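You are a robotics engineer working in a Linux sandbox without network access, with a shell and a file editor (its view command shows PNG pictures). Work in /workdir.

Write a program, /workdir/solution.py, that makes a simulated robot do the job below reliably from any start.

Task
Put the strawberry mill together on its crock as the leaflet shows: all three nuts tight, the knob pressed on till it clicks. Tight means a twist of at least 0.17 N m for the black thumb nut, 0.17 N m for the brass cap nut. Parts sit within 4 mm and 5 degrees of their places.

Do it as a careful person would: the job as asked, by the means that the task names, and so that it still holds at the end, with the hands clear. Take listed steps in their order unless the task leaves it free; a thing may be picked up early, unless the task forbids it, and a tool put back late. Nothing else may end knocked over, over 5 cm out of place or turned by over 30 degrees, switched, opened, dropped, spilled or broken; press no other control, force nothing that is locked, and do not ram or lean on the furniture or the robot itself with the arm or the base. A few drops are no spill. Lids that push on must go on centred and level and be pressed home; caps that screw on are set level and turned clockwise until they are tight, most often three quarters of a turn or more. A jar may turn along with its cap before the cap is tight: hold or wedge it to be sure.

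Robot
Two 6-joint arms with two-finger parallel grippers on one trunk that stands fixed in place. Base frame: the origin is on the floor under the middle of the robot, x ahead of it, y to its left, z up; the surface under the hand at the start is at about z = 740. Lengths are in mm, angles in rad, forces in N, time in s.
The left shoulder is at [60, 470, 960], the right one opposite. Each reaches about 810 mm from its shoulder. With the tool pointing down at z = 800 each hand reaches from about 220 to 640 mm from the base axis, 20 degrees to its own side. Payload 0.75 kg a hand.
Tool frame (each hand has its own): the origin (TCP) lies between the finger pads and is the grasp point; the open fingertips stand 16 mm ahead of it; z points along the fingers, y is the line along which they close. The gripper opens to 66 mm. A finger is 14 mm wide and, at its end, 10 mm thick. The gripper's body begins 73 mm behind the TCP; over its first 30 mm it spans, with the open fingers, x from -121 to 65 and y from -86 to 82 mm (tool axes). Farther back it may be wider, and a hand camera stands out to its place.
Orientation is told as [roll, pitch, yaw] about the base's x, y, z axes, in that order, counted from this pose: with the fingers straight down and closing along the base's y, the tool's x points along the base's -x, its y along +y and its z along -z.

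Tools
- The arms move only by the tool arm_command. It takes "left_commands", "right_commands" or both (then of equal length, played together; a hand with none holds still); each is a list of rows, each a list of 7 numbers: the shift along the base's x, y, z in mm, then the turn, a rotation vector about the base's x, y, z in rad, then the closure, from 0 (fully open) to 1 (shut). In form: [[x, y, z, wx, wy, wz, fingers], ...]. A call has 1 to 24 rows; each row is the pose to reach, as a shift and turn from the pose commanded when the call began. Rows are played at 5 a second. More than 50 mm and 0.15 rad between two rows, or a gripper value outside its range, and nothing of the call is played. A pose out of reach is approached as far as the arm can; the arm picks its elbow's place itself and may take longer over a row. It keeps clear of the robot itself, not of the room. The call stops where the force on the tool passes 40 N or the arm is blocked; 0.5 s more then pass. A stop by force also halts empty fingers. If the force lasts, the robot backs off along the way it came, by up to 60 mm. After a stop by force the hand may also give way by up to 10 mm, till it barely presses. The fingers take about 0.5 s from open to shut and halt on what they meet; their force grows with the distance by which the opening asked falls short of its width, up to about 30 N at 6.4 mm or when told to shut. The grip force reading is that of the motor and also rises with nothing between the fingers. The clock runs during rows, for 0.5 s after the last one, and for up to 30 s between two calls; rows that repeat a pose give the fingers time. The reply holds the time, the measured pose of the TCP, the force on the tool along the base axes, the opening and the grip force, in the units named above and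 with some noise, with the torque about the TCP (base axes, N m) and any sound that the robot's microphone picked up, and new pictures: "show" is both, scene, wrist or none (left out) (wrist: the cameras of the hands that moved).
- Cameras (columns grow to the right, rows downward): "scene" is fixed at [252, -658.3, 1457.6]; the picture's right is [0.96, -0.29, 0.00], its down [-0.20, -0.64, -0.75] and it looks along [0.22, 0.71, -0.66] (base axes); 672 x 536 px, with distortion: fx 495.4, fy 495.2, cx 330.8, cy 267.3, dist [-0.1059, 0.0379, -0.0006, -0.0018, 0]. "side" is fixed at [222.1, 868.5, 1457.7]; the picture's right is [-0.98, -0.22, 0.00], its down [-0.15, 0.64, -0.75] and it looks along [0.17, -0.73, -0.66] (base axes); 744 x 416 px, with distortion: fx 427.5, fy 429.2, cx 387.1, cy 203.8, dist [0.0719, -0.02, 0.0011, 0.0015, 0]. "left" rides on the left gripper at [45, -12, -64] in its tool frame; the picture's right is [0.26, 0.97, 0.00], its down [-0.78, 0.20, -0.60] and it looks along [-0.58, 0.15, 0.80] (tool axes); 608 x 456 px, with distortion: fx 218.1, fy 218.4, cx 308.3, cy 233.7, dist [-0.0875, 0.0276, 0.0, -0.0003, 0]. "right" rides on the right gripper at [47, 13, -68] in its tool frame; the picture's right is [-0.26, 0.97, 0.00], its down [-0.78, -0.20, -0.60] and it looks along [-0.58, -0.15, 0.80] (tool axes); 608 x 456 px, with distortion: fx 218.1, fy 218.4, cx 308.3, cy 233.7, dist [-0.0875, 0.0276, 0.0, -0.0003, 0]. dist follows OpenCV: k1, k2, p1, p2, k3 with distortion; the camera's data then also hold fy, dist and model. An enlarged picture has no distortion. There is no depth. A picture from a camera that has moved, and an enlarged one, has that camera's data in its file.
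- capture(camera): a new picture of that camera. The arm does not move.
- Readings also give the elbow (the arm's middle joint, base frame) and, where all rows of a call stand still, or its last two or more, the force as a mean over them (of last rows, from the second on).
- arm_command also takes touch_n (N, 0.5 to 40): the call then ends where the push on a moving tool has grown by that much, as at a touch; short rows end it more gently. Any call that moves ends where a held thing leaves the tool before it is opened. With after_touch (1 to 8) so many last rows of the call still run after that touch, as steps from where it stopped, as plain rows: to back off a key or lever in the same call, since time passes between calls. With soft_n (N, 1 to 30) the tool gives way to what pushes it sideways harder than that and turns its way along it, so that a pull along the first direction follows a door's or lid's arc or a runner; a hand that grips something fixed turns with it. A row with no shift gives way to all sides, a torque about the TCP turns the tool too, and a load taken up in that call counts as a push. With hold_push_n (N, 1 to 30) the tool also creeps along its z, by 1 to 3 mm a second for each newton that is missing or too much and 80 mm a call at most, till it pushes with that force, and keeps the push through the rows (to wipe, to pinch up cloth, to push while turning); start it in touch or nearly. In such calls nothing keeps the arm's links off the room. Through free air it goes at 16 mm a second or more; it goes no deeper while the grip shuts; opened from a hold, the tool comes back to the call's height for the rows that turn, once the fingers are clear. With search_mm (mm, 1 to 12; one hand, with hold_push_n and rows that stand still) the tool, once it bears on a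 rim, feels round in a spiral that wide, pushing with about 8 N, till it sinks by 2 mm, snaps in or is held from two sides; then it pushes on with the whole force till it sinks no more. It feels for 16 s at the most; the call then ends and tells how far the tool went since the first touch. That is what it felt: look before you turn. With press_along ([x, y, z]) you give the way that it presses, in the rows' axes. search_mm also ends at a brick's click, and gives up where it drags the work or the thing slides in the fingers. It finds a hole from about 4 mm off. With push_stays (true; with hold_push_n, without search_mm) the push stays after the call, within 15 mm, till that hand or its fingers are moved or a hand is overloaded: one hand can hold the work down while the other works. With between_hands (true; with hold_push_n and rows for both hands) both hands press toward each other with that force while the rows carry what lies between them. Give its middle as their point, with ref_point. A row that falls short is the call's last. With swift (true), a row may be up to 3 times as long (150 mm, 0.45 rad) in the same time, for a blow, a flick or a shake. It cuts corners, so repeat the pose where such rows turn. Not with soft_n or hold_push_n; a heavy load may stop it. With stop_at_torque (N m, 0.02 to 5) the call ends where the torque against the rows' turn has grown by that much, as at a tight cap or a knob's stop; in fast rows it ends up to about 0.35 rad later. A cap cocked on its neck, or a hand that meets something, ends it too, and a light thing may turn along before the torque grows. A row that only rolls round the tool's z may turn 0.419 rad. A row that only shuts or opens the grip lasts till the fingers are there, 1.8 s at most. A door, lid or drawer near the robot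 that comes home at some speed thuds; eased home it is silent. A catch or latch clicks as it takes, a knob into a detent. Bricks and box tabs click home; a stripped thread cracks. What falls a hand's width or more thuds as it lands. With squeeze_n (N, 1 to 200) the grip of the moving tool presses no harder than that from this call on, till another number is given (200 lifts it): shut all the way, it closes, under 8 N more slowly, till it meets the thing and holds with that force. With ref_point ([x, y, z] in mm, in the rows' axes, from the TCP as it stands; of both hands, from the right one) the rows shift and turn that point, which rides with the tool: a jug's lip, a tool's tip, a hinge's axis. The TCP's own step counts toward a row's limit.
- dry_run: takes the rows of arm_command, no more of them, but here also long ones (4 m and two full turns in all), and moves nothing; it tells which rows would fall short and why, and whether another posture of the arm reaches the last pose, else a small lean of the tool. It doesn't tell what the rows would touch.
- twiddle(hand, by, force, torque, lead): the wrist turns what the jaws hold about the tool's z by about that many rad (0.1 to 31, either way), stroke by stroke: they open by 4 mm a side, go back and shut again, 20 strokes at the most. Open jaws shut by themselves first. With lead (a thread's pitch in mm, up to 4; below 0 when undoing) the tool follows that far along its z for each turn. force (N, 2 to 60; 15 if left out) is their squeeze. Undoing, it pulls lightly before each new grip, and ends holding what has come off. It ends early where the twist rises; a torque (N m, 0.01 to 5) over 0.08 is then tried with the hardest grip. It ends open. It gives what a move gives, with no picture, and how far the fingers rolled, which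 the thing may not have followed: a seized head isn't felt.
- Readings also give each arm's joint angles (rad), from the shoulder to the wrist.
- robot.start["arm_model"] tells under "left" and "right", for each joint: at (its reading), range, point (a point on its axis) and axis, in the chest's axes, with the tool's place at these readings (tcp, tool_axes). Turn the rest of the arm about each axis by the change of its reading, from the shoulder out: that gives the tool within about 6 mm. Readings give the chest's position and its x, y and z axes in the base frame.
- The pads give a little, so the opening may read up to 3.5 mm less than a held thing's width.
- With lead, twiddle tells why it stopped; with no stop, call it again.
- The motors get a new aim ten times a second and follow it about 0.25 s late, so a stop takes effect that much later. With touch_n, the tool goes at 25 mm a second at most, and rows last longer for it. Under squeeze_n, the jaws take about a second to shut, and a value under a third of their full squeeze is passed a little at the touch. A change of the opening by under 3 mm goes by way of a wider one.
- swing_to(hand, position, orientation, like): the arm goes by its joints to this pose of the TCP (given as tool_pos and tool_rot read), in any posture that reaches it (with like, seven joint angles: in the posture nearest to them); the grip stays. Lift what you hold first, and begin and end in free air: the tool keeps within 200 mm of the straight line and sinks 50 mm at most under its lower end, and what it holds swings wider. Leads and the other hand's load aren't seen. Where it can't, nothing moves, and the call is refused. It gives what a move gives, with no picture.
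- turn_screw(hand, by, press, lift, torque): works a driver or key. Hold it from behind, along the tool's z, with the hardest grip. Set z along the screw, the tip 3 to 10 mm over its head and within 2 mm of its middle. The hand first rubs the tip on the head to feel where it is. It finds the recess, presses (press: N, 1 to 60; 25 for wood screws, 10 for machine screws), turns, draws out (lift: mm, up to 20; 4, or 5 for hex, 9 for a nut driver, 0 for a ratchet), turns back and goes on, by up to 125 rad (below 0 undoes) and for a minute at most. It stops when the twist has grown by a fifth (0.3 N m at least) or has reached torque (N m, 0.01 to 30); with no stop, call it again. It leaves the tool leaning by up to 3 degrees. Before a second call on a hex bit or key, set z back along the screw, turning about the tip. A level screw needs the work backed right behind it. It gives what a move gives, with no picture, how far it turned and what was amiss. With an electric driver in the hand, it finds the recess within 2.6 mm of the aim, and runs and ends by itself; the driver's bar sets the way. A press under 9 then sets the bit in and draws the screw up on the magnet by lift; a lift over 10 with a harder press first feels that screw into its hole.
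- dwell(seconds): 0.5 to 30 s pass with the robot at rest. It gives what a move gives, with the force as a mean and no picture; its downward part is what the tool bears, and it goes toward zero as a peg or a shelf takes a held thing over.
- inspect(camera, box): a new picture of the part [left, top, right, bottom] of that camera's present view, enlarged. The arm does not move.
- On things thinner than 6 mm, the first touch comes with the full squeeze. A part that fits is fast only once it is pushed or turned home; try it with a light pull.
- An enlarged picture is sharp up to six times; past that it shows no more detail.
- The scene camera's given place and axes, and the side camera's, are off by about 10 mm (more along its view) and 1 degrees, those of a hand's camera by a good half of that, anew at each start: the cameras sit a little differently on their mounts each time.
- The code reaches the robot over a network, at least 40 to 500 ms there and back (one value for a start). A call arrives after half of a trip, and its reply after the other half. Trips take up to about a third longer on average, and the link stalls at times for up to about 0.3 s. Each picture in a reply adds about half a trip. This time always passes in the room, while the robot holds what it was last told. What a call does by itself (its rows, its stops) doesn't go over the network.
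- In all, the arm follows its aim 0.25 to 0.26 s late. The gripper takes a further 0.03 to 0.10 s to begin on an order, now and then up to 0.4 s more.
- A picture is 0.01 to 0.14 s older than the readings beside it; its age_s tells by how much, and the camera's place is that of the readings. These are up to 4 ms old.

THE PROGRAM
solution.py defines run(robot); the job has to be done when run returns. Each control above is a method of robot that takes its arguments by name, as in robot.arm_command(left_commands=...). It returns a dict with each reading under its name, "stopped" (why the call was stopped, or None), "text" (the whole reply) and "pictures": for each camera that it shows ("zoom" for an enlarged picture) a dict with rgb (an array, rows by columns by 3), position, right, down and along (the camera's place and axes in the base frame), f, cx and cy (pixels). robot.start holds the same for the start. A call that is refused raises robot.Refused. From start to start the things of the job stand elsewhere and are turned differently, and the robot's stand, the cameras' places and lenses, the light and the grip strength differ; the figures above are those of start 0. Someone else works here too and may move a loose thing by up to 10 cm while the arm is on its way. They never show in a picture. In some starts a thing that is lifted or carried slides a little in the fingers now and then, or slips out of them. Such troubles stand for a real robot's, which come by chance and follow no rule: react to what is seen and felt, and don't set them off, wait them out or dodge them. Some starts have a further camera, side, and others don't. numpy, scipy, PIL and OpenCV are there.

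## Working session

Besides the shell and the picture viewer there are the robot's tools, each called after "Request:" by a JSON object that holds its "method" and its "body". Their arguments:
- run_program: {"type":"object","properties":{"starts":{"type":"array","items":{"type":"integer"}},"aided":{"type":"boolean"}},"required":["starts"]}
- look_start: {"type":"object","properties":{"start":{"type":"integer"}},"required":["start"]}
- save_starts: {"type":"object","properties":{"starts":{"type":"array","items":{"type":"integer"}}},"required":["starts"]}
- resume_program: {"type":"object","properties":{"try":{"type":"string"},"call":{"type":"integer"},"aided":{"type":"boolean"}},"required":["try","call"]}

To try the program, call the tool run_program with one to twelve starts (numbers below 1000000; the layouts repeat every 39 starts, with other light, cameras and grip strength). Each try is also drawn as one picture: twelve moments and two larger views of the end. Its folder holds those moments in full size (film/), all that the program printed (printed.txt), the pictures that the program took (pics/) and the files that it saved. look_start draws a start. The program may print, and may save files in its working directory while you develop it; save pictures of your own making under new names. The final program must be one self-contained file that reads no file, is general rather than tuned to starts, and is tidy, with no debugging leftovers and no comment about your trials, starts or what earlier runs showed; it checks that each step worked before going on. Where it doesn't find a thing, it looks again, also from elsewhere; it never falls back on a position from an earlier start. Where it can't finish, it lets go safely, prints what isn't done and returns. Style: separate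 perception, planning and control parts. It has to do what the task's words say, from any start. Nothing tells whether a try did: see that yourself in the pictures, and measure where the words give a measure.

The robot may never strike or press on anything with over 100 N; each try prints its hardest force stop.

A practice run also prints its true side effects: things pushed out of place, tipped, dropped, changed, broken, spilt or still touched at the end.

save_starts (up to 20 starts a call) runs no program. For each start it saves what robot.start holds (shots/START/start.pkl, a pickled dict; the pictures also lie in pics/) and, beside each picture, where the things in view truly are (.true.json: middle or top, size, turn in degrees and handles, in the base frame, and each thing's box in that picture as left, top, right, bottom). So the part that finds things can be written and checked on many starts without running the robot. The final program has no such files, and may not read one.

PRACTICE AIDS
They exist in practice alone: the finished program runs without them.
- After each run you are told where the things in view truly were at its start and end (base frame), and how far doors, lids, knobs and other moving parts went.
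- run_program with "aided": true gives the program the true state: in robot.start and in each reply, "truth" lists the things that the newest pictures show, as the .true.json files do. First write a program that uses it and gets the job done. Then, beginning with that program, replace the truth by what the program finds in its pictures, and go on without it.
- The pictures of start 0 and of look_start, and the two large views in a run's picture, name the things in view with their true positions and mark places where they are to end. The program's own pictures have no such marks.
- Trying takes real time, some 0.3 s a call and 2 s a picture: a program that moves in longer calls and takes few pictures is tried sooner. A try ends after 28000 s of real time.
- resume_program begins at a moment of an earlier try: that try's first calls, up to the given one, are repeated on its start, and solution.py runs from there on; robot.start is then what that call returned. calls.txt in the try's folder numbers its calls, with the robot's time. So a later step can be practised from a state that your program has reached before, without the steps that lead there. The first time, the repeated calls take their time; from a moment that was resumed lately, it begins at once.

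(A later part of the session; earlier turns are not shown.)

```bash
cd /workdir; cat src/20_fit.py src/25_map.py
```

```text
# =============================================================================
# Perception
# =============================================================================

class Picture:
    """One camera picture, with the pose at which the camera is taken to be."""

    def __init__(self, data, frame=None):
        self.rgb = np.asarray(data['rgb'])
        self.height, self.width = self.rgb.shape[:2]
        self.focal = np.array([data['f'], data.get('fy', data['f'])], float)
        self.centre = np.array([data['cx'], data['cy']], float)
        self.distortion = np.array(data['dist'], float) if 'dist' in data else None
        axes = np.column_stack([data['right'], data['down'], data['along']])
        self.told = pose(data['position'], Rotation.from_matrix(axes).as_matrix())
        self.frame = self.told if frame is None else frame
        self._tones = {}

    @property
    def eye(self):
        return self.frame[:3, 3]

    def project(self, points):
        """Pixels of points; those behind the camera land far outside the picture."""
        local = (np.asarray(points, float) - self.eye) @ self.frame[:3, :3]
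        depth = local[..., 2]
        x, y = local[..., 0] / np.maximum(depth, 1e-3), local[..., 1] / np.maximum(depth, 1e-3)
        if self.distortion is not None:
            k1, k2, p1, p2 = self.distortion[:4]
            r2 = np.minimum(x * x + y * y, 4.0)
            gain = 1 + k1 * r2 + k2 * r2 * r2
            x, y = (x * gain + 2 * p1 * x * y + p2 * (r2 + 2 * x * x),
                    y * gain + p1 * (r2 + 2 * y * y) + 2 * p2 * x * y)
        pixels = np.stack([x, y], -1) * self.focal + self.centre
        return np.where(depth[..., None] > 1, np.clip(pixels, -1e4, 1e4), -1e4)

    def rays(self, pixels):
        flat = (np.asarray(pixels, float).reshape(-1, 1, 2) - self.centre) / self.focal
        if self.distortion is not None:
            flat = cv2.undistortPointsIter(flat, np.eye(3), self.distortion, None, None,
                                           (cv2.TERM_CRITERIA_COUNT, 30, 0))
        flat = flat.reshape(-1, 2)
        return unit(np.c_[flat, np.ones(len(flat))] @ self.frame[:3, :3].T)

    def shows(self, pixels, margin=2):
        return ((pixels >= margin) & (pixels <= (self.width - 1 - margin, self.height - 1 - margin))).all(-1)

    def pixels_per_mm(self, point):
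        return self.focal[0] / max((point - self.eye) @ self.frame[:3, 2], 20.0)

    def tones(self, blur):
        """Brightness and two colour contrasts, on a scale that is fair to dark things."""
        if blur not in self._tones:
            r, g, b = cv2.split(np.log(cv2.GaussianBlur(self.rgb.astype(np.float32), (0, 0), blur) + 30))
            self._tones[blur] = cv2.merge([(r + g + b) / 3, 0.9 * (r - b), 0.9 * (r - g)])
        return self._tones[blur]

    def sample(self, image, pixels):
        pixels = pixels.astype(np.float32)
        return cv2.remap(image, pixels[..., 0], pixels[..., 1], cv2.INTER_LINEAR, borderMode=cv2.BORDER_REPLICATE)


class Body:
    """A shape at a pose."""

    def __init__(self, shape, frame):
        self.shape, self.frame = shape, frame

    def hides(self, points, eye):
        back = inverse(self.frame)
        return self.shape.hides(carry(back, points), carry(back, eye))

    def distances(self, points, most):
        """How far the points are from the surface, up to a limit."""
        tree, local = self.shape.surface(), carry(inverse(self.frame), points)
        near = np.all((local > tree.mins - most) & (local < tree.maxes + most), axis=1)
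        found = np.full(len(points), float(most))
        found[near] = np.minimum(tree.query(local[near], distance_upper_bound=most)[0], most)
        return found

    def moved(self, move):
        return Body(self.shape, move @ self.frame)

    @property
    def middle(self):
        return carry(self.frame, self.shape.middle)


def visible_edges(picture, bodies, blockers=(), limit=500):
    """Samples of the bodies' edges that the picture should show."""
    found = []
    for body in bodies:
        rows = body.shape.edges_from(carry(inverse(body.frame), picture.eye))
        found.append(np.c_[carry(body.frame, rows[:, :3]), rows[:, 3:6] @ body.frame[:3, :3].T, rows[:, 6:]])
    found = np.vstack(found)
    found = found[picture.shows(picture.project(found[:, :3]), 3)]
    found = found[np.abs(np.sum(unit(found[:, :3] - picture.eye) * found[:, 3:6], 1)) < 0.97]
    found = thinned(found, 2 * limit)
    for body in [*blockers, *bodies]:
        found = found[~body.hides(found[:, :3], picture.eye)]
    return thinned(found, limit)


def thinned(rows, limit):
    return rows if len(rows) <= limit else rows[np.linspace(0, len(rows) - 1, limit).astype(int)]


def pixel_normals(picture, edges):
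    pixels = picture.project(edges[:, :3])
    along = unit(picture.project(edges[:, :3] + 0.1 * edges[:, 3:6]) - pixels)
    return pixels, np.c_[-along[:, 1], along[:, 0]]


def edge_jacobian(picture, edges, centre):
    """How far each edge moves across itself in the picture with a shift and a turn about centre."""
    pixels, normals = pixel_normals(picture, edges)
    gradient = np.column_stack([np.sum((picture.project(edges[:, :3] + 0.05 * axis) - pixels) * normals, 1) / 0.05
                                for axis in np.eye(3)])
    return np.c_[gradient, np.cross(edges[:, :3] - centre, gradient)]


def vagueness(picture, bodies, blockers):
    """How ill a picture would tell where the ends of the mill's ears are, in mm."""
    edges, centre = visible_edges(picture, bodies, blockers, 2000), bodies[0].middle
    jacobian = edge_jacobian(picture, edges, centre)
    spread = np.linalg.inv(jacobian.T @ jacobian / 10 + loosely(5, 1 * DEG, 3 * DEG))
    return float(np.sqrt(np.diag(spread) @ (1, 1, 1, 0, 0, STUD_X ** 2)))


EDGE_HALF = 0.035


def agreement(change, cues):
    """1 where a change of colour goes the cue's way, 0 where it goes against it."""
    return np.clip(0.6 + np.sum(change * cues, -1) / 0.06, 0, 1) + 0.3 * ~np.any(cues, axis=-1)


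def edges_across(picture, pixels, normals, cues, reach, blur, most=6):
    """Edges met along each normal: their offsets in pixels and their clearness from 0 to 1."""
    step = max(0.5, blur / 2)
    count = int(reach / step) + 3
    offsets = np.arange(-count, count + 1) * step
    line = pixels[:, None] + offsets[None, :, None] * normals[:, None]
    aside = np.c_[normals[:, 1], -normals[:, 0]][:, None] * 1.6 * blur
    left, middle, right = (picture.sample(picture.tones(blur), line + k * aside) for k in (-1, 0, 1))
    change = np.gradient((left + middle + right) / 3, step, axis=1) * blur * 2.5
    slope = np.linalg.norm(change, axis=2)
    askew = np.linalg.norm(right - left, axis=2) / 3.2 * 2.5
    a, b, c = slope[:, :-2], slope[:, 1:-1], slope[:, 2:]
    strength = np.maximum(b - 1.5 * askew[:, 1:-1], 0)
    clearness = strength ** 2 / (strength ** 2 + EDGE_HALF ** 2) * (0.7 + 0.3 * strength / (strength + 0.2))
    clearness *= agreement(change[:, 1:-1], cue_vectors(cues)[:, None])
    clearness *= (b >= a) & (b > c) & picture.shows(line[:, 1:-1], 1)
    place = offsets[1:-1] + step * 0.5 * (a - c) / np.minimum(a - 2 * b + c, -1e-9) * (clearness > 0)
    best = np.argsort(-clearness, axis=1)[:, :most]
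    return np.take_along_axis(place, best, 1), np.take_along_axis(clearness, best, 1)


class EdgeEvidence:
    """The edges found in one picture near the predicted edges of some bodies."""

    def __init__(self, picture, bodies, blockers, centre, reach_mm, limit):
        edges = visible_edges(picture, bodies, blockers, limit)
        self.points, self.weights, self.count = edges[:, :3], edges[:, 6], len(edges)
        if self.count < 8:
            return
        depth = np.maximum((self.points - picture.eye) @ picture.frame[:3, 2], 20)
        self.scale = picture.focal[0] / depth
        reach = float(np.clip(reach_mm * np.median(self.scale), 3, 60))
        blur = 0.8 if reach < 9 else 1.3 if reach < 22 else 2.2
        pixels, normals = pixel_normals(picture, edges)
        self.offsets, self.clearness = edges_across(picture, pixels, normals, edges[:, 7], reach, blur)
        self.jacobian = edge_jacobian(picture, edges, centre)

    def pull(self, move, spread_mm):
        """For a trial move: each sample's miss in pixels, its support and its spread in pixels."""
        spread = np.maximum(spread_mm * self.scale, 0.7)
        miss = self.offsets - (self.jacobian @ move)[:, None]
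        near = self.clearness * np.exp(-0.5 * (miss / spread[:, None]) ** 2)
        total = near.sum(1)
        return (near * miss).sum(1) / (total + 1e-9), near.max(1), spread


class Fit:
    """The outcome of fitting: the move that was found and how well the edges agree."""

    def __init__(self, move, score, count, information, centre):
        self.move, self.score, self.count = move, score, count
        self.information, self.centre = information, centre


def refine(views, bodies, centre, prior, reach, finest=0.15, limit=400, start=None):
    """Move the bodies together till their edges lie on the pictures' edges.

    views holds (picture, blocking bodies); prior is the 6 x 6 information matrix
    of the move, a shift and a turn about centre.
    """
    total = np.zeros(6) if start is None else np.array(start, float)
    reaches = [reach]
    while reaches[-1] > 5 * finest:
        reaches.append(reaches[-1] / 2.2)
    score, count, information = 0.0, 0, prior
    for reach in reaches + reaches[-1:]:
        move = move_about(centre, total)
        moved = [b.moved(move) for b in bodies]
        evidence = [EdgeEvidence(p, moved, blockers, centre + total[:3], reach, limit) for p, blockers in views]
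        evidence = [e for e in evidence if e.count >= 8]
        if not evidence:
            return Fit(move, 0.0, 0, 0 * prior, centre)
        step = np.zeros(6)
        for spread in np.geomspace(reach / 2, max(reach / 4.5, finest), 7):
            information, push = prior.copy(), -prior @ (total + step)
            for e in evidence:
                miss, support, pixels = e.pull(step, spread)
                weight = e.weights * support / (support + 0.15) / pixels ** 2 * min(1.0, 80 / e.count)
                information += e.jacobian.T @ (e.jacobian * weight[:, None])
                push += e.jacobian.T @ (weight * miss)
            step += np.linalg.solve(information, push)
        total = np.r_[total[:3] + step[:3], turn_of(turn(step[3:]) @ turn(total[3:]))]
        count = sum(e.count for e in evidence)
        score = (sum(e.weights @ e.pull(step, 1.5 * finest)[1] for e in evidence)
                 / sum(e.weights.sum() for e in evidence))
    return Fit(move_about(centre, total), float(score), count, information - prior, centre + total[:3])


def loosely(shift, tilt, yaw=None, axis=UP):
    """Information matrix for a move of about this shift, tilt of the axis and turn about it."""
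    along = np.outer(axis, axis)
    information = np.zeros((6, 6))
    information[:3, :3] = np.diag(np.ones(3) / np.square(shift))
    information[3:, 3:] = (np.eye(3) - along) / tilt ** 2 + along / (yaw or tilt) ** 2
    return information


class EdgeMaps:
    """How well each pixel of a shrunk picture suits an edge of a given cue and direction."""

    def __init__(self, picture, shrink, span):
        tones = picture.tones(0.8)
        if shrink > 1:
            tones = cv2.resize(tones, None, fx=1 / shrink, fy=1 / shrink, interpolation=cv2.INTER_AREA)
        self.gx, self.gy = (cv2.Sobel(tones, cv2.CV_32F, *order) / 4 for order in ((1, 0), (0, 1)))
        xx, yy, xy = (self.gx * self.gx).sum(2), (self.gy * self.gy).sum(2), (self.gx * self.gy).sum(2)
        energy = np.hypot(xx - yy, 2 * xy)
        self.angle = 0.5 * np.arctan2(2 * xy, xx - yy)
        self.clearness = energy / (energy + (2.2 * EDGE_HALF) ** 2)
        self.span, self.made = span, {}

    def windows(self, cue, direction):
        """Indexed by row and column, the square of the map around that pixel."""
        key = (abs(cue), (direction + 8 * (cue < 0)) % (16 if cue else 8))
        if key not in self.made:
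            angle = key[1] * np.pi / 8
            match = self.clearness * np.exp(-0.5 * (wrap(self.angle - angle, np.pi) / (14 * DEG)) ** 2)
            match = match * agreement(self.gx * np.cos(angle) + self.gy * np.sin(angle), CUES[key[0]])
            wide = cv2.dilate(match.astype(np.float32), np.ones((3, 3), np.uint8))
            wide = cv2.GaussianBlur(wide, (0, 0), 1.0) - cv2.blur(wide, (21, 21)) * 0.5
            self.made[key] = np.lib.stride_tricks.sliding_window_view(
                np.pad(wide, (self.span, self.span + 2)), (2 * self.span + 1,) * 2)
        return self.made[key]


def spaced(limit, step, period=None):
    """Values from -limit to limit, or right round if that covers the period."""
    if period and 2 * limit >= period:
        count = int(np.ceil(period / step))
        return wrap(np.arange(count) * period / count, period)
    count = int(limit / step + 0.6)
    return np.arange(-count, count + 1) * step


class Doubt:
    """How far a thing may be from where it is expected: across and along the view, tilted and turned."""

    def __init__(self, shift, depth=3.0, tilt=0.4 * DEG, yaw=3 * DEG, pivot=None):
        self.shift, self.depth, self.tilt, self.yaw, self.pivot = shift, depth, tilt, yaw, pivot


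def trial_moves(picture, bodies, blockers, centre, doubt, size, grain):
    """The turns and depths worth trying, each with the edges that would then be seen."""
    axis, sight = bodies[0].frame[:3, 2], centre - picture.eye
    step = 2.5 * grain / size
    tilts = [(a, b, 0) for a, b in itertools.product(spaced(doubt.tilt, 2 * step), repeat=2)
             if np.hypot(a, b) < doubt.tilt + step]
    shown, edges = None, None
    for yaw in spaced(doubt.yaw, step, bodies[0].shape.period) if bodies[0].shape.period else [0]:
        if shown is None or abs(yaw - shown) > 12 * DEG:
            shown, move = yaw, move_about(centre, np.r_[0, 0, 0, axis * yaw])
            edges = visible_edges(picture, [b.moved(move) for b in bodies], blockers, 140)
        for tilt, depth in itertools.product(tilts, spaced(doubt.depth, step * norm(sight))):
            lean = move_about(centre, np.r_[unit(sight) * depth, bodies[0].frame[:3, :3] @ tilt])
            rest = lean @ move_about(centre, np.r_[0, 0, 0, axis * (yaw - shown)])
            if len(edges) >= 12:
                yield rest @ move, np.c_[carry(rest, edges[:, :3]), edges[:, 3:6] @ rest[:3, :3].T, edges[:, 6:]]


def search(picture, trials, centre, reach, grain, keep):
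    """Slide each trial's edges across the picture; give the moves that match best."""
    shrink = max(1, int(grain * picture.pixels_per_mm(centre)))
    span = int(np.ceil(reach * picture.pixels_per_mm(centre) / shrink))
    maps = EdgeMaps(picture, shrink, span)
    middle, found = picture.project(centre), []
    for move, edges in trials:
        pixels, normals = pixel_normals(picture, edges)
        directions = np.round(np.arctan2(normals[:, 1], normals[:, 0]) / (np.pi / 8)).astype(int)
        scores = np.zeros((2 * span + 1,) * 2, np.float32)
        for k in np.flatnonzero(picture.shows(pixels)):
            column, row = ((pixels[k] + 0.5) / shrink).astype(int)
            scores += np.float32(edges[k, 6]) * maps.windows(int(edges[k, 7]), directions[k])[row, column]
        scores /= edges[:, 6].sum()
        peaks = np.argwhere(scores == cv2.dilate(scores, np.ones((5, 5), np.uint8)))
        found += [(scores[v, u], u, v, move) for v, u in peaks[np.argsort(-scores[tuple(peaks.T)])[:2]]]
    moves = []
    for _, u, v, move in sorted(found, key=lambda f: -f[0])[:keep]:
        ray = picture.rays(middle + shrink * np.array([u - span, v - span]))[0]
        moves.append(turned_about(move, picture.eye, turn_between(centre - picture.eye, ray)))
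    return moves


def locate(picture, bodies, blockers, doubt):
    """Find some bodies, as one rigid whole, near where they are expected."""
    points = np.vstack([carry(b.frame, b.shape.edges[:, :3]) for b in bodies])
    shown = points[picture.shows(picture.project(points))]
    axis = bodies[0].frame[:3, 2]
    centre = bodies[0].middle if doubt.pivot is None else doubt.pivot
    if doubt.yaw < 10 * DEG and bodies[0].shape.period and len(shown):
        centre = shown.mean(0)
    best = Fit(np.eye(4), 0.0, 0, np.zeros((6, 6)), centre)
    if len(shown) < 12 or not picture.shows(picture.project(centre), -picture.width):
        return best
    size = np.sqrt(np.mean(np.sum((shown - centre) ** 2, 1))) * 1.2
    pixel = 1 / picture.pixels_per_mm(centre)
    grain = max(np.clip(size / 45, 0.4, 1.6), pixel, doubt.shift / 40, size * doubt.tilt / 14)
    prior = loosely(doubt.shift, doubt.tilt / 2, doubt.yaw / 2, axis)
    sight = unit(centre - picture.eye)
    prior[:3, :3] += np.outer(sight, sight) * ((2 / doubt.depth) ** 2 - doubt.shift ** -2.0)
    trials = trial_moves(picture, bodies, blockers, centre, doubt, size, grain)
    for move in search(picture, trials, centre, doubt.shift, grain, 8 if doubt.tilt > 10 * DEG else 4):
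        start = np.r_[carry(move, centre) - centre, turn_of(move)]
        if doubt.yaw > 10 * DEG or doubt.tilt > 10 * DEG:
            lead = move_about(centre, np.r_[0, 0, 0, start[3:] if doubt.tilt > 10 * DEG else axis * (start[3:] @ axis)])
            start = difference(lead, move, centre)
        else:
            lead = np.eye(4)
        fit = refine([(picture, blockers)], [b.moved(lead) for b in bodies], centre, prior,
                     2.5 * grain, max(0.12, 0.4 * pixel), start=start)
        fit.move = fit.move @ lead
        best = max(best, fit, key=lambda f: f.score)
    return best


TABLE = 740.0
# How a part shows from above: its colour, the inner and outer radius of a ring, the height of its upper side,
# and how much of the ring it fills.
LOOKS = dict(crock=('cream', 0, 69, 90, 0.6), hopper=('grey', 45, 68, 45, 0.8), bar=('red', 0, 100, 20, 0.16),
             sieve=('steel', 0, 44, 6, 0.9), paddle=('black', 0, 42, 14, 0.6), crank=('steel', 0, 24, 14, 0.45),
             knob=('red', 0, 12, 24, 0.9), cap=('brass', 0, 12, 12, 0.8), nut=('black', 0, 13, 12, 0.7))


def inside(edges, points):
    """How far some points lie within a convex outline, given by its line equations."""
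    return np.min(-points[..., :2] @ edges[:, :2].T - edges[:, 2], axis=-1)


def ramp(value, low, high):
    return np.clip((value - low) / (high - low), 0, 1).astype(np.float32)


def colour_shares(picture):
    """For each colour that matters, how far each pixel has it.  Wood and trays are the measure."""
    r, g, b = cv2.split(np.log(cv2.GaussianBlur(picture.rgb.astype(np.float32), (0, 0), 0.8) + 8))
    warmth, redness, yellowness, light = r - b, r - g, 2 * g - r - b, (r + g + b) / 3
    top = (warmth > 0.32) & (warmth < 0.8) & (redness < 0.35) & picture.free
    top = top if top.sum() > 2000 else picture.free
    warmth, light = warmth / np.median(warmth[top]), light - np.median(light[top])
    yellowness -= np.percentile(yellowness[top], 15)
    grey = ramp(warmth, 0.65, 0.3) * ramp(redness, -0.2, -0.1) * ramp(redness, 0.4, 0.2)
    warm = ramp(warmth, 0.6, 0.8) * ramp(redness, 0.5, 0.35)
    dark = ramp(light, -0.2, -0.7)
    return dict(grey=grey, steel=grey * (1 - 0.7 * dark), black=grey * (0.3 + 0.7 * dark), red=ramp(redness, 0.35, 0.7),
                cream=ramp(warmth, 0.85, 0.65) * ramp(warmth, 0.05, 0.3) * ramp(light, -0.9, -0.5),
                brass=ramp(g - b, 0.65, 1.0), yellow=warm * ramp(yellowness, 0.07, 0.15), top=warm)


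def finger_mask(pictures):
    """The pixels that are dark in all of a hand's pictures: its own open fingers."""
    lightest = np.max([cv2.cvtColor(p.rgb, cv2.COLOR_RGB2GRAY) for p in pictures], axis=0)
    return (lightest < 0.45 * np.median(lightest[:len(lightest) // 3])).astype(np.uint8)


def silhouette(picture, body):
    """The pixels that a body covers, taken as convex."""
    mask = np.zeros(picture.rgb.shape[:2], np.uint8)
    points = carry(body.frame, body.shape.cloud(max(4.0, 5 * body.shape.spacing)))
    points = points[unit(points - picture.eye) @ picture.frame[:3, 2] > 0.4]
    if len(points) > 3:
        cv2.fillConvexPoly(mask, cv2.convexHull(picture.project(points).round().astype(np.int32)), 1)
    return cv2.dilate(mask, np.ones((7, 7), np.uint8)) > 0


class TopView:
    """The table as seen from straight above, pieced together from pictures of the hands' cameras."""
    CELL = 2.5
    GRID = np.stack(np.meshgrid(np.arange(150, 950, CELL), np.arange(-700, 750, CELL), indexing='ij'), -1)

    def __init__(self, pictures):
        self.pictures = pictures

    def share(self, colour, height, known=()):
        """How much of a colour each cell shows at some height over the table, and whether it is seen at all."""
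        points = np.dstack([self.GRID, np.full(self.GRID.shape[:2], TABLE + height)])
        total, weights = np.zeros((2, *self.GRID.shape[:2]), np.float32)
        for picture in self.pictures:
            free = picture.free & ~np.any([silhouette(picture, body) for body in known], axis=0)
            pixels = picture.project(points)
            weight = picture.shows(pixels) * picture.sample(free.astype(np.float32), pixels)
            weight *= np.maximum(-unit(points - picture.eye)[..., 2], 0) ** 10
            total += weight * picture.sample(colour_shares(picture)[colour], pixels)
            weights += weight
        return total / (weights + 1e-9), weights > 0.002

    def patches(self, colour, height, least_area):
        """The corners of each large patch of a colour, the largest first."""
        share, seen = self.share(colour, height)
        mask = cv2.morphologyEx(((share > 0.5) & seen).astype(np.uint8), cv2.MORPH_OPEN, np.ones((3, 3), np.uint8))
        outlines = [self.GRID[o[:, 0, 1], o[:, 0, 0]].astype(np.float32)
                    for o in cv2.findContours(mask, cv2.RETR_EXTERNAL, cv2.CHAIN_APPROX_NONE)[0]]
        return sorted((o for o in outlines if cv2.contourArea(o) > least_area), key=cv2.contourArea, reverse=True)

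    def table(self):
        """The edges of the table top, as line equations."""
        return ConvexHull(np.vstack(self.patches('top', 0, 2e4))).equations

    def trays(self):
        found = {}
        for outline in self.patches('yellow', 9, 2e4)[::-1]:
            corners = cv2.boxPoints(cv2.minAreaRect(outline))
            side = max(corners[1] - corners[0], corners[2] - corners[1], key=norm)
            x, y = corners.mean(0)
            found['left tray' if y > 0 else 'right tray'] = standing(x, y, TABLE, wrap(bearing(side), np.pi))
        return found

    def leaflet(self, known):
        """The pose of the leaflet's board, told by its pale foot on the wood."""
        share, seen = self.share('top', 3, known)
        wood = np.where(seen, 2 * share - 1, 0)
        probes = np.array([(x, y, np.sign(-x)) for x in (-20, -6, 6, 20) for y in range(-200, 201, 20)]
                          + [(x, y, 2) for x in (6, 20) for y in (-235, -220, 220, 235)], float)
        places = self.GRID[150:300:2, 160:400:4].reshape(-1, 2)
        best = []
        for yaw in spaced(20 * DEG, 2 * DEG):
            cells = (places[:, None] + probes[:, :2] @ about_z(yaw)[:2, :2].T - self.GRID[0, 0]) / self.CELL
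            scores = ndimage.map_coordinates(wood, cells.transpose(2, 0, 1), order=0) @ probes[:, 2]
            best.append((scores.max(), standing(*places[scores.argmax()], TABLE, yaw)))
        return max(best, key=lambda found: found[0])[1]

    def candidates(self, name, known, table, lift=0.0):
        """Places that look like a part, the likeliest first; known bodies are left out of the pictures."""
        colour, inner, radius, height, fill = LOOKS[name.split()[-1]]
        top, seen = self.share('top', height + lift, known)
        widest = (1.5 * radius + 15) / self.CELL
        far_from_top = ndimage.distance_transform_edt(np.pad((top < 0.7) & seen, 60, constant_values=True)) > widest
        on_table = ndimage.distance_transform_edt(~far_from_top)[60:-60, 60:-60] > widest
        on_table &= inside(table, self.GRID) > 0
        share, seen = self.share(colour, height + lift, known)
        seen = (seen & on_table).astype(np.float32)
        span = np.arange(-int(radius / 2 + 6), int(radius / 2 + 6) + 1) * self.CELL
        away = np.hypot(*np.meshgrid(span, span))
        means = []
        for kernel, least in (((away >= inner) & (away < radius), 0.8), ((away > radius + 4) & (away < 1.25 * radius + 13), 0.3)):
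            kernel = kernel.astype(np.float32) / kernel.sum()
            means.append(cv2.filter2D(share * seen, -1, kernel) / np.maximum(cv2.filter2D(seen, -1, kernel), least))
        response = (means[0] - 0.8 * means[1]) / fill * on_table
        peaks = (response == ndimage.maximum_filter(response, int(max(radius, 20) / self.CELL) * 2 + 1)) & (response > 0.2)
        print('candidates', name, np.sort(response[peaks])[::-1][:3], self.GRID[peaks][np.argsort(-response[peaks])][:3].tolist(), file=LOG)  #dev
        return [np.r_[place, TABLE] for place in self.GRID[peaks][np.argsort(-response[peaks])]]
```

```bash
cd /workdir; cat src/30_kinematics.py src/32_calibrate.py; cat dev/off.py dev/lg.sh dev/trays.py dev/worlds.py dev/p1.py dev/r1.py dev/picks.py; ls -d runs/039*
```

```text
# =============================================================================
# The arms' kinematics, and their calibration from pictures
# =============================================================================

WRIST_TO_TCP = 200.0
ARM_STRETCH = 596.0     # the most that is asked between shoulder and wrist
JOINT_MARGIN = np.array([0.1, 0.02, 0.1, 0.1, 0.1, 0.1])


class Chain:
    """An arm's six joints, as the robot describes them."""

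    def __init__(self, model, chest):
        self.used = [i for i, axis in enumerate(model['axis']) if norm(axis) > 0.5]
        self.axes = unit(np.array(model['axis'])[self.used]) @ chest[:3, :3].T
        self.points = carry(chest, np.array(model['point'])[self.used])
        self.rest = np.array(model['at'])[self.used]
        self.limits = np.array(model['range'])[self.used]
        self.tool = chest @ pose(model['tcp'], Rotation.from_matrix(np.transpose(model['tool_axes'])).as_matrix())
        self.shoulder = self.points[1]
        self.roll_sign = -np.sign(self.axes[5] @ self.tool[:3, 2])

    def forward(self, joints):
        """The tool's pose, and each joint's axis and a point on it."""
        rotation, shift, axes, points = np.eye(3), np.zeros(3), [], []
        for axis, point, angle in zip(self.axes, self.points, joints - self.rest):
            axes.append(rotation @ axis)
            points.append(rotation @ point + shift)
            rotation = rotation @ turn(axis * angle)
            shift = points[-1] - rotation @ point
        return pose(shift, rotation) @ self.tool, np.array(axes), np.array(points)

    def jacobian(self, joints, centre):
        _, axes, points = self.forward(joints)
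        return np.c_[np.cross(axes, centre - points), axes].T

    def solve(self, goal, joints):
        """The joint angles near the given ones that put the tool at goal, or None."""
        for _ in range(30):
            tool, axes, points = self.forward(joints)
            error = difference(tool, goal, tool[:3, 3])
            if norm(error * (1, 1, 1, 200, 200, 200)) < 0.01:
                return joints
            step = np.linalg.lstsq(np.c_[np.cross(axes, tool[:3, 3] - points), axes].T, error, rcond=1e-7)[0]
            joints = joints + step * min(1.0, 0.4 / np.abs(step).max())
        return None

    def posture(self, goal):
        """Joint angles for a tool pose with the elbow up, or None.

        The wrist is bent down, or up where the tool is nearly level.
        """
        wrist = goal[:3, 3] - WRIST_TO_TCP * goal[:3, 2] - self.shoulder
        if norm(wrist) > ARM_STRETCH or norm(wrist[:2]) < 120:
            return None
        way = 1 if goal[2, 2] < -0.35 else -1
        bend = 2 * np.arccos(norm(wrist) / 606)
        rise = np.arcsin(wrist[2] / norm(wrist))
        joints = np.array([bearing(wrist) * self.axes[0, 2], 1.375 - rise - bend / 2, 0.196 + bend, 0, way, 0])
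        tool, axes, _ = self.forward(joints)
        forearm = axes[3] * np.sign(axes[3] @ wrist)
        joints[4] = way * np.arccos(np.clip(forearm @ goal[:3, 2], -1, 1))
        joints[3] = turn_of(turn_between(axes[4], way * np.cross(forearm, goal[:3, 2]))) @ axes[3]
        tool, axes, _ = self.forward(joints)
        joints[5] = turn_of(goal @ inverse(tool)) @ axes[5]
        joints = self.solve(goal, joints)
        if joints is None or way * joints[4] < 0.15 or abs(joints[3]) > 2.0:
            return None
        return joints if np.all(np.abs(joints - self.limits.mean(1)) < np.ptp(self.limits, axis=1) / 2 - JOINT_MARGIN) else None


class Calibration:
    """Where an arm's tool and camera truly are when its motors report a pose.

    The errors are: offset and sag of each joint, the camera's place on its
    mount (shift and turn, in the tool's axes) and the shift of the arm's foot.
    """
    OFFSET, SAG, MOUNT, FOOT = slice(0, 6), slice(6, 12), slice(12, 18), slice(18, 21)
    SPREAD = np.r_[np.array([1, 1, 1, 3, 3, 3, 0.01, 0.5, 0.5, 2, 2, 0.01]) * DEG,
                   12, 12, 12, [0.5 * DEG] * 3, 4, 4, 4]

    def __init__(self, chain):
        self.chain = chain
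        self.errors = np.zeros(len(self.SPREAD))
        self.expected, self.firmness = self.errors.copy(), np.diag(self.SPREAD ** -2)
        self.told_mounts = []

    def note_mount(self, read_tool, told_camera):
        self.told_mounts.append(inverse(read_tool) @ told_camera)
        mounts = np.array(self.told_mounts)
        self.told_mount = pose(mounts[:, :3, 3].mean(0), Rotation.from_matrix(mounts[:, :3, :3]).mean().as_matrix())

    @property
    def mount(self):
        """The camera's pose in the tool's frame."""
        return move_about(self.told_mount[:3, 3], self.errors[self.MOUNT]) @ self.told_mount

    def loads(self, joints):
        """How hard the hand's weight bears on each joint, about 1 at the most."""
        tool, axes, points = self.chain.forward(joints)
        return np.sum(np.cross(tool[:3, 3] - 120 * tool[:3, 2] - points, -UP) * axes, 1) / (500, 500, 300, 200, 200, 200)

    def bend(self, joints):
        return self.errors[self.OFFSET] + self.errors[self.SAG] * self.loads(joints)

    def tool(self, joints):
        return shifted(self.chain.forward(joints + self.bend(joints))[0], self.errors[self.FOOT])

    def joints_for(self, tool, near=None):
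        """The joint readings at which the tool truly has this pose, or None."""
        goal = shifted(tool, -self.errors[self.FOOT])
        joints = self.chain.posture(goal) if near is None else self.chain.solve(goal, near)
        return None if joints is None else joints - self.bend(joints)

    def sensitivity(self, joints, centre):
        """How a thing seen at centre seems to move with each of the errors."""
        tool = self.tool(joints)
        axes, eye = tool[:3, :3], carry(tool, self.mount[:3, 3])
        jacobian = self.chain.jacobian(joints + self.bend(joints), centre - self.errors[self.FOOT])
        return np.hstack([jacobian, jacobian * self.loads(joints), np.vstack([axes, 0 * axes]),
                          np.vstack([-skew(centre - eye) @ axes, axes]), np.eye(6, 3)])


def find_mount(calibration, pictures, gap):
    """Tell from the open fingers, dark in every picture, where the camera sits on the hand."""
    picture = copy.copy(pictures[0])
    dark = finger_mask(pictures)
    distance = np.minimum(cv2.distanceTransform(dark, cv2.DIST_L2, 3) + cv2.distanceTransform(1 - dark, cv2.DIST_L2, 3), 12)
    fingers = fingers_at(np.eye(4), gap)
    outline = np.vstack([carry(f.frame, f.shape.edges[::3, :3]) for f in fingers])
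    picture.frame = calibration.told_mount
    best = np.zeros(3)
    for limit, step in ((27, 3), (3, 1)):
        shifts = best + np.array(list(itertools.product(spaced(limit, step), repeat=3)))
        best = shifts[np.argmin(picture.sample(distance, picture.project(outline - shifts[:, None])).mean(1))]
    views = []
    for picture in map(copy.copy, pictures):
        picture.frame = shifted(calibration.told_mount, best)
        views.append((picture, ()))
    fit = refine(views, fingers, views[0][0].eye, loosely(5, 0.5 * DEG), 1.5, 0.12)
    if fit.score < 0.25:
        return False
    mount = inverse(fit.move) @ views[0][0].frame
    part = calibration.MOUNT
    firmness = blurred(fit.information, 0.25, 0.1 * DEG)
    measured = difference(calibration.told_mount, mount, calibration.told_mount[:3, 3])
    calibration.firmness[part, part] = np.diag(calibration.SPREAD[part] ** -2) + firmness
    calibration.expected[part] = np.linalg.solve(calibration.firmness[part, part], firmness @ measured)
    calibration.errors = calibration.expected.copy()
    return True


def blurred(information, shift, angle):
    """Information after some further noise is added."""
    noise = np.diag([shift ** 2] * 3 + [angle ** 2] * 3)
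    return np.linalg.solve(np.eye(6) + information @ noise, information)


class Sighting:
    """A level thing at rest, as one picture from a hand's camera showed it.  Its label changes when it is moved."""

    def __init__(self, calibration, label, height, frame, fit):
        self.calibration, self.joints, self.label, self.height = calibration, fit.picture.joints, label, height
        self.seen = inverse(fit.picture.frame) @ frame
        self.centre = carry(inverse(frame), fit.centre)
        self.information = blurred(fit.information / 3, 0.25, 0.1 * DEG)
        self.misfit = 0.0

    @property
    def frame(self):
        return self.calibration.tool(self.joints) @ self.calibration.mount @ self.seen


def adjust(sightings):
    """Fit the arms' errors so that all sightings of a thing agree; give the things' poses."""
    calibrations = list({id(s.calibration): s.calibration for s in sightings}.values())
    heights = {s.label: s.height for s in sightings}
    things = {s.label: standing(*s.frame[:2, 3], s.height, yaw_of(s.frame)) for s in sightings}
    width = len(Calibration.SPREAD)
    columns = {key: slice(width * k, width * (k + 1)) for k, key in enumerate(calibrations)}
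    first = width * len(calibrations)
    columns.update({label: slice(first + 4 * k, first + 4 * k + 4) for k, label in enumerate(things)})
    count = first + 4 * len(things)
    for tolerance in (1e4, 1e3, 100, 30, 20, 20, 20):
        information, push = np.eye(count) * 1e-9, np.zeros(count)
        for c in calibrations:
            information[columns[c], columns[c]] += c.firmness
            push[columns[c]] += c.firmness @ (c.expected - c.errors)
        for label, frame in things.items():
            height = columns[label].start + 2
            information[height, height] += 1.0
            push[height] += heights[label] - frame[2, 3]
        for s in sightings:
            frame, thing = s.frame, things[s.label]
            if frame[:3, 0] @ thing[:3, 0] < 0:
                thing = thing @ standing(0, 0, 0, np.pi)
            centre = carry(frame, s.centre)
            miss = difference(frame, thing, centre)
            jacobian = np.zeros((6, count))
            jacobian[:, columns[s.calibration]] = s.calibration.sensitivity(s.joints, centre)
            jacobian[:, columns[s.label]] = -np.c_[np.eye(6, 3), np.r_[np.cross(UP, centre - thing[:3, 3]), UP]]
            s.misfit = float(miss @ s.information @ miss)
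            weighted = jacobian.T @ s.information / (1 + s.misfit / tolerance)
            information += weighted @ jacobian
            push += weighted @ miss
        step = np.linalg.solve(information, push)
        for c in calibrations:
            c.errors = c.errors + step[columns[c]]
        for label, frame in things.items():
            x, y, z, yaw = step[columns[label]]
            things[label] = pose(frame[:3, 3] + (x, y, z), about_z(yaw) @ frame[:3, :3])
    return things
# offline: load a checkpoint without a robot
import os,glob; os.makedirs('/tmp/off',exist_ok=True); os.chdir('/tmp/off')
exec(open('/workdir/dev/lib.py').read()); exec(open('/workdir/dev/harness.py').read())
def offline(run,tag,cls=None):
    run=os.path.basename(glob.glob(f'/workdir/runs/{run}*')[0])
    class R: start={}; Refused=RuntimeError
    return begin(R,cls or Assembly,(run,tag))
lg () 
{ 
    awk -v a=$2 -v b=$3 '{n=substr($1,2)+0} /^\[/ && n>=a && n<=b' runs/$1/log.txt | cut -c1-${4:-130}
}
import sys,glob,pickle,numpy as np
for run in sorted(sum([glob.glob(f'/workdir/runs/{p}*') for p in sys.argv[1:]],[])):
    ck=pickle.load(open(run+'/ck_hop.pkl','rb')); L=pickle.load(open(run+'/rec.pkl','rb')); T={}
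    for n,a,r in L[:100]:
        for t in r.get('truth',[]): T.setdefault(t['name'],t)
    out=[]
    for n,tn in (('left tray','yellow hopper tray'),('right tray','yellow crank tray')):
        F=ck['things'][n]; t=T[tn]; y=np.degrees(np.arctan2(F[1,0],F[0,0]))
        out.append(((F[:2,3]-t['centre'][:2]).round(1).tolist(),round(float((y-t['yaw']-90+90)%180-90),1)))
    for n,tn in (('bar','red bridge bar'),('knob','red crank knob'),('cap','brass cap nut')):
        if n in ck['things'] and tn in T: out.append((ck['things'][n][:2,3]-T[tn]['centre'][:2]).round().tolist())
    print(run[-8:],*out)
exec(open('/workdir/dev/off.py').read()); exec(open('/workdir/dev/truth.py').read())
def true_world(s,W=None):
    W=W or World(); W.things={}; nuts=0; T=things(s)
    for t in T:
        if t['name'] in NAMES:
            n=NAMES[t['name']]
            if n=='nut': n=['nut','second nut'][nuts]; nuts+=1
            W.put(n,true_frame(t))
    return W
exec(open('/workdir/dev/worlds.py').read())
job=offline('031_start4','cal'); W=job.world; PL=job.planner
for A in job.arms: A.calibration.errors[:]=0
ORDER=['hopper','sieve','paddle','bar','nut','second nut','crank','cap','knob']
_log=log
def log(*a): pass
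for s in map(int,sys.argv[1:]):
    true_world(s,W); t=time.process_time()
    if 'right tray' not in W.things: print(s,'no tray'); continue
    fx=W.frame('right tray')[0,3]-210; W.table=np.array([[-1,0,fx],[0,-1,W.frame('right tray')[1,3]-200],[0,1,-800.],[1,0,-1000]])
    C=W.frame('crock'); out=f'{s} n{len(W.things)} front {fx:.0f} crock {C[:2,3].round()} {yaw_of(C)/DEG:.0f}'
    for k in range(4):
        r=PL.workplace(ORDER,['crock'])
        if r is None: break
        G,blk=r; out+=f' -> {G[:2,3]} {yaw_of(G)/DEG:.0f}'
        for n in blk:
            T=PL.aside(n,PL.nearest(G[:3,3]),np.linspace(W.frame('crock')[:3,3],G[:3,3],8))
            out+=f' [{n} {T and (T.arm.side[0],round(float(T.cost),1))}]'
            if T: W.put(n,T.goal)
        T=PL.drag(G,['crock'])
        if T is None: out+=' NODRAG'; break
        out+=f' {T.arm.side[0]}{T.grasp.lean/DEG:.0f} c{T.cost:.1f}'; W.put('crock',T.goal)
    C=W.frame('crock'); sh=np.array([a.shoulder[:2] for a in job.arms]); d=lambda p:np.linalg.norm(p-sh,axis=1).min().round()
    print(out,'| awk %.1f'%PL.awkwardness(C[:2,3],yaw_of(C),ORDER),d(C[:2,3]),d(carry(C,(86,0,0))[:2]),d(carry(C,(-86,0,0))[:2]),'t%.0f'%(time.process_time()-t),flush=True)
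import pickle,sys,re
run=sys.argv[1]; L=pickle.load(open(f'/workdir/runs/{run}/rec.pkl','rb'))
n=len(open(f'/workdir/runs/{run}/calls.txt').read().strip().split('\n')); off=int(open(f'/workdir/runs/{run}/calls.txt').read().strip().split('\n')[-1].split()[0])-(len(L)-1)
names=sys.argv[5:]; side=sys.argv[4]
for k,(n,a,r) in enumerate(L):
    if int(sys.argv[2])<=k+off<=int(sys.argv[3]) and r.get('truth') and n!='inspect':
        T=[t for t in r['truth'] if any(t['name'].endswith(x) for x in names) and (t['foot_top_z'][1]>790 or 'nut' not in t['name'])]
        print(k+off,' | '.join('%s %d %d %d y%d t%d'%(t['name'].split()[-1][:3],*t['centre'][:2],t['foot_top_z'][0],t.get('yaw',0),t.get('tilt',0)) for t in T),'| F',[round(x) for x in r[side+'_contact_force']],'T',r[side+'_ft_torque'][2],'g',r[side+'_finger_gap'],'q',r[side+'_joint angles'][-1])
import re,sys,glob,pickle,numpy as np,collections
D=collections.defaultdict(list)
for run in sorted(sum([glob.glob(f'/workdir/runs/{p}*') for p in sys.argv[1:]],[])):
    L=pickle.load(open(run+'/rec.pkl','rb')); name=None
    for l in open(run+'/log.txt'):
        m=re.match(r'\[(\d+)\] locate (\S+)',l)
        if m: name=m[2]
        m=re.match(r'\[(\d+)\] shut (\S+) (\S+)',l)
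        if m:
            k=int(m[1]); side='left' if 'left_commands' in L[k][1] else 'right'
            D[name,m[3]].append('%s:%.1f/%d'%(run.split('start')[1],float(m[2])-float(m[3]),L[k+1][2].get(side+'_contact_force',[0,0,99])[2]))
for k,v in D.items(): print(k,' '.join(v))
runs/039_start1
runs/039_start2
runs/039_start4
runs/039_start5
runs/039_start6
runs/039_start7
runs/039_start8
runs/039_start9
```

```bash
cd /workdir; source dev/lg.sh; lg 039_start2 160 185 150; echo ----; lg 039_start6 335 356 150; echo ----; grep -E "shift|fetch|SETBACK|checkpoint" runs/039_start9/log.txt | cut -c1-140
```

```text
[164] locate crock 0.54 312 [-0.3  0.  -0.3  0.4 -0.   0.1] 0.13
[164] locate hopper 0.65 400 [-0.1  1.4 -0.2 -0.5 -0.2 -0.3] 0.23
[164] seated hopper 0.54 0.65 [ 0.96 -0.47 -0.2 ] 0.56 -0.27 [('hopper', [389.0, 226.0, 831.0], -65.0, 0, [800.0, 863.0])]
[164] checkpoint hop t 291.5 cpu 47 MB 270 18:15
[164] fetch sieve left 0.12 0.0 33 33
[167] locate sieve 0.61 400 [-0.  -0.2 -0.4  0.3 -0.2 -0. ] 0.15
[168] at 14 [-0.2 -0.  -1.2 -0.1  0.1 -0.1]
[169] locate sieve 0.62 400 [ 0.   0.1 -0.1  0.1  0.   0. ] 0.17
[174] at 0 [-0.6  0.3  0.   0.3  0.1 -0.2]
[175] shut 10.7 11
[177] locate sieve 0.69 377 [ 0.1 -0.4  0.4  0.2  0.3 -0. ] 0.18
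[177] grip 10.7 [ 0.16  0.33 20.88] [ 0.2 -0.4]
[177] SETBACK sieve there is no free way for the hand 
[181] locate sieve 0.68 377 [ 0.4  0.2  0.1 -0.4 -0.2  0. ] 0.16
[181] grip 10.7 [ 0.17  0.36 20.91] [-0.2  0.2]
[185] down False [ 0.6 -0.1 30.7  0.1  0.  -0.1] [1. 2. 3.]
----
[336] hover [ 0.9  0.7 57.9 -0.4  0.7  0. ]
[337] down False [ 2.1  1.5 57.4  0.  -0.2 -0.1] [-4.  4.  6.]
[338] down True [ 0.8  1.9 54.2  0.2  0.6 -0.1] [ 2. -1.  1.]
[339] down False [ 2.1 -0.9 55.9 -0.2 -0.5 -0.3] [-4.  5.  8.]
[340] down True [ 1.3 -0.2 54.4 -0.1 -0.1 -0.2] [ 4. -5.  0.]
[341] down True [ 1.4 -0.2 54.5 -0.2 -0.  -0.2] [ 4. -4.  1.]
[341] lowered sieve 54.5
[344] locate sieve 0.15 223 [ 0.7 -2.3 -3.5 -3.7 -4.   0. ] 0.18
[345] locate sieve 0.19 335 [  1.   -3.2  -1.1 -25.4  -9.4  -0.9] 0.49
[345] SETBACK sieve the sieve is not in the fingers 
[349] locate sieve 0.15 240 [ 0.3 -0.6 -3.7 -3.6 -4.2  0.1] 0.22
[350] locate sieve 0.15 200 [  2.7  -3.3   3.4 -15.6  -8.2  10. ] 0.42
[350] SETBACK sieve there is no free way for the hand 
[354] locate sieve 0.11 152 [ 0.7 -0.8 -4.3  7.9  1.6 -0. ] 0.15
[355] locate sieve 0.09 234 [  5.8   4.2   1.7 -14.6  -8.7   9.8] 0.41
----
[75] SETBACK hopper zero-size array to reduction operation minimum which has no identity Traceback (most recent call last):
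[99] fetch hopper left 0.49 0.0 27.8 27.8
[140] checkpoint hop t 262.1 cpu 45 MB 272 18:14
[140] fetch sieve left 0.1 0.0 33 33
[188] checkpoint sie t 315.0 cpu 49 MB 272 18:16
[188] fetch paddle left 2.1 43.0 34 34
[241] checkpoint pad t 381.0 cpu 55 MB 272 18:18
[241] shift bar right 0.13 [390. -70. 740.]
[262] shift bar right 0.12 [390. -70. 740.]
[285] shift bar right 0.12 [390. -70. 740.]
[304] shift bar right 0.12 [390. -70. 740.]
[323] SETBACK bar no hand can bring the bar to the mill 
[326] shift bar right 0.21 [390. -70. 740.]
[350] shift bar right 0.21 [390. -70. 740.]
[371] shift bar right 0.21 [390. -70. 740.]
[390] shift bar right 0.21 [390. -70. 740.]
[411] SETBACK bar no hand can bring the bar to the mill 
[414] shift bar right 0.71 [410. -40. 740.]
[433] fetch bar left 0.71 24.0 48 48
[479] checkpoint bar t 665.5 cpu 72 MB 272 18:27
[479] shift nut right 0.19 [340.  20. 740.]
[507] fetch nut left 0.89 0.0 47 47
[616] checkpoint nut t 898.6 cpu 78 MB 272 18:35
[616] shift second nut right 0.22 [340.  20. 740.]
[642] fetch second nut left 1.07 0.0 47 47
[741] checkpoint sec t 1125.9 cpu 84 MB 272 18:42
[741] shift crank right 0.65 [340. -60. 740.]
[746] SETBACK crank the crank is not where it was 
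[756] shift crank right 0.33 [340. -60. 740.]
[776] fetch crank left 0.49 24.0 42.2 42.2
[816] checkpoint cra t 1228.7 cpu 95 MB 272 18:44
[816] shift cap right 0.33 [340. -20. 740.]
[843] fetch cap left 0.24 0.0 45 45
[1038] checkpoint cap t 1608.4 cpu 107 MB 272 18:52
[1038] shift knob right 0.08 [340. -20. 740.]
[1058] fetch knob left 0.26 0.0 44 44
[1108] checkpoint kno t 1697.8 cpu 111 MB 272 18:53
```

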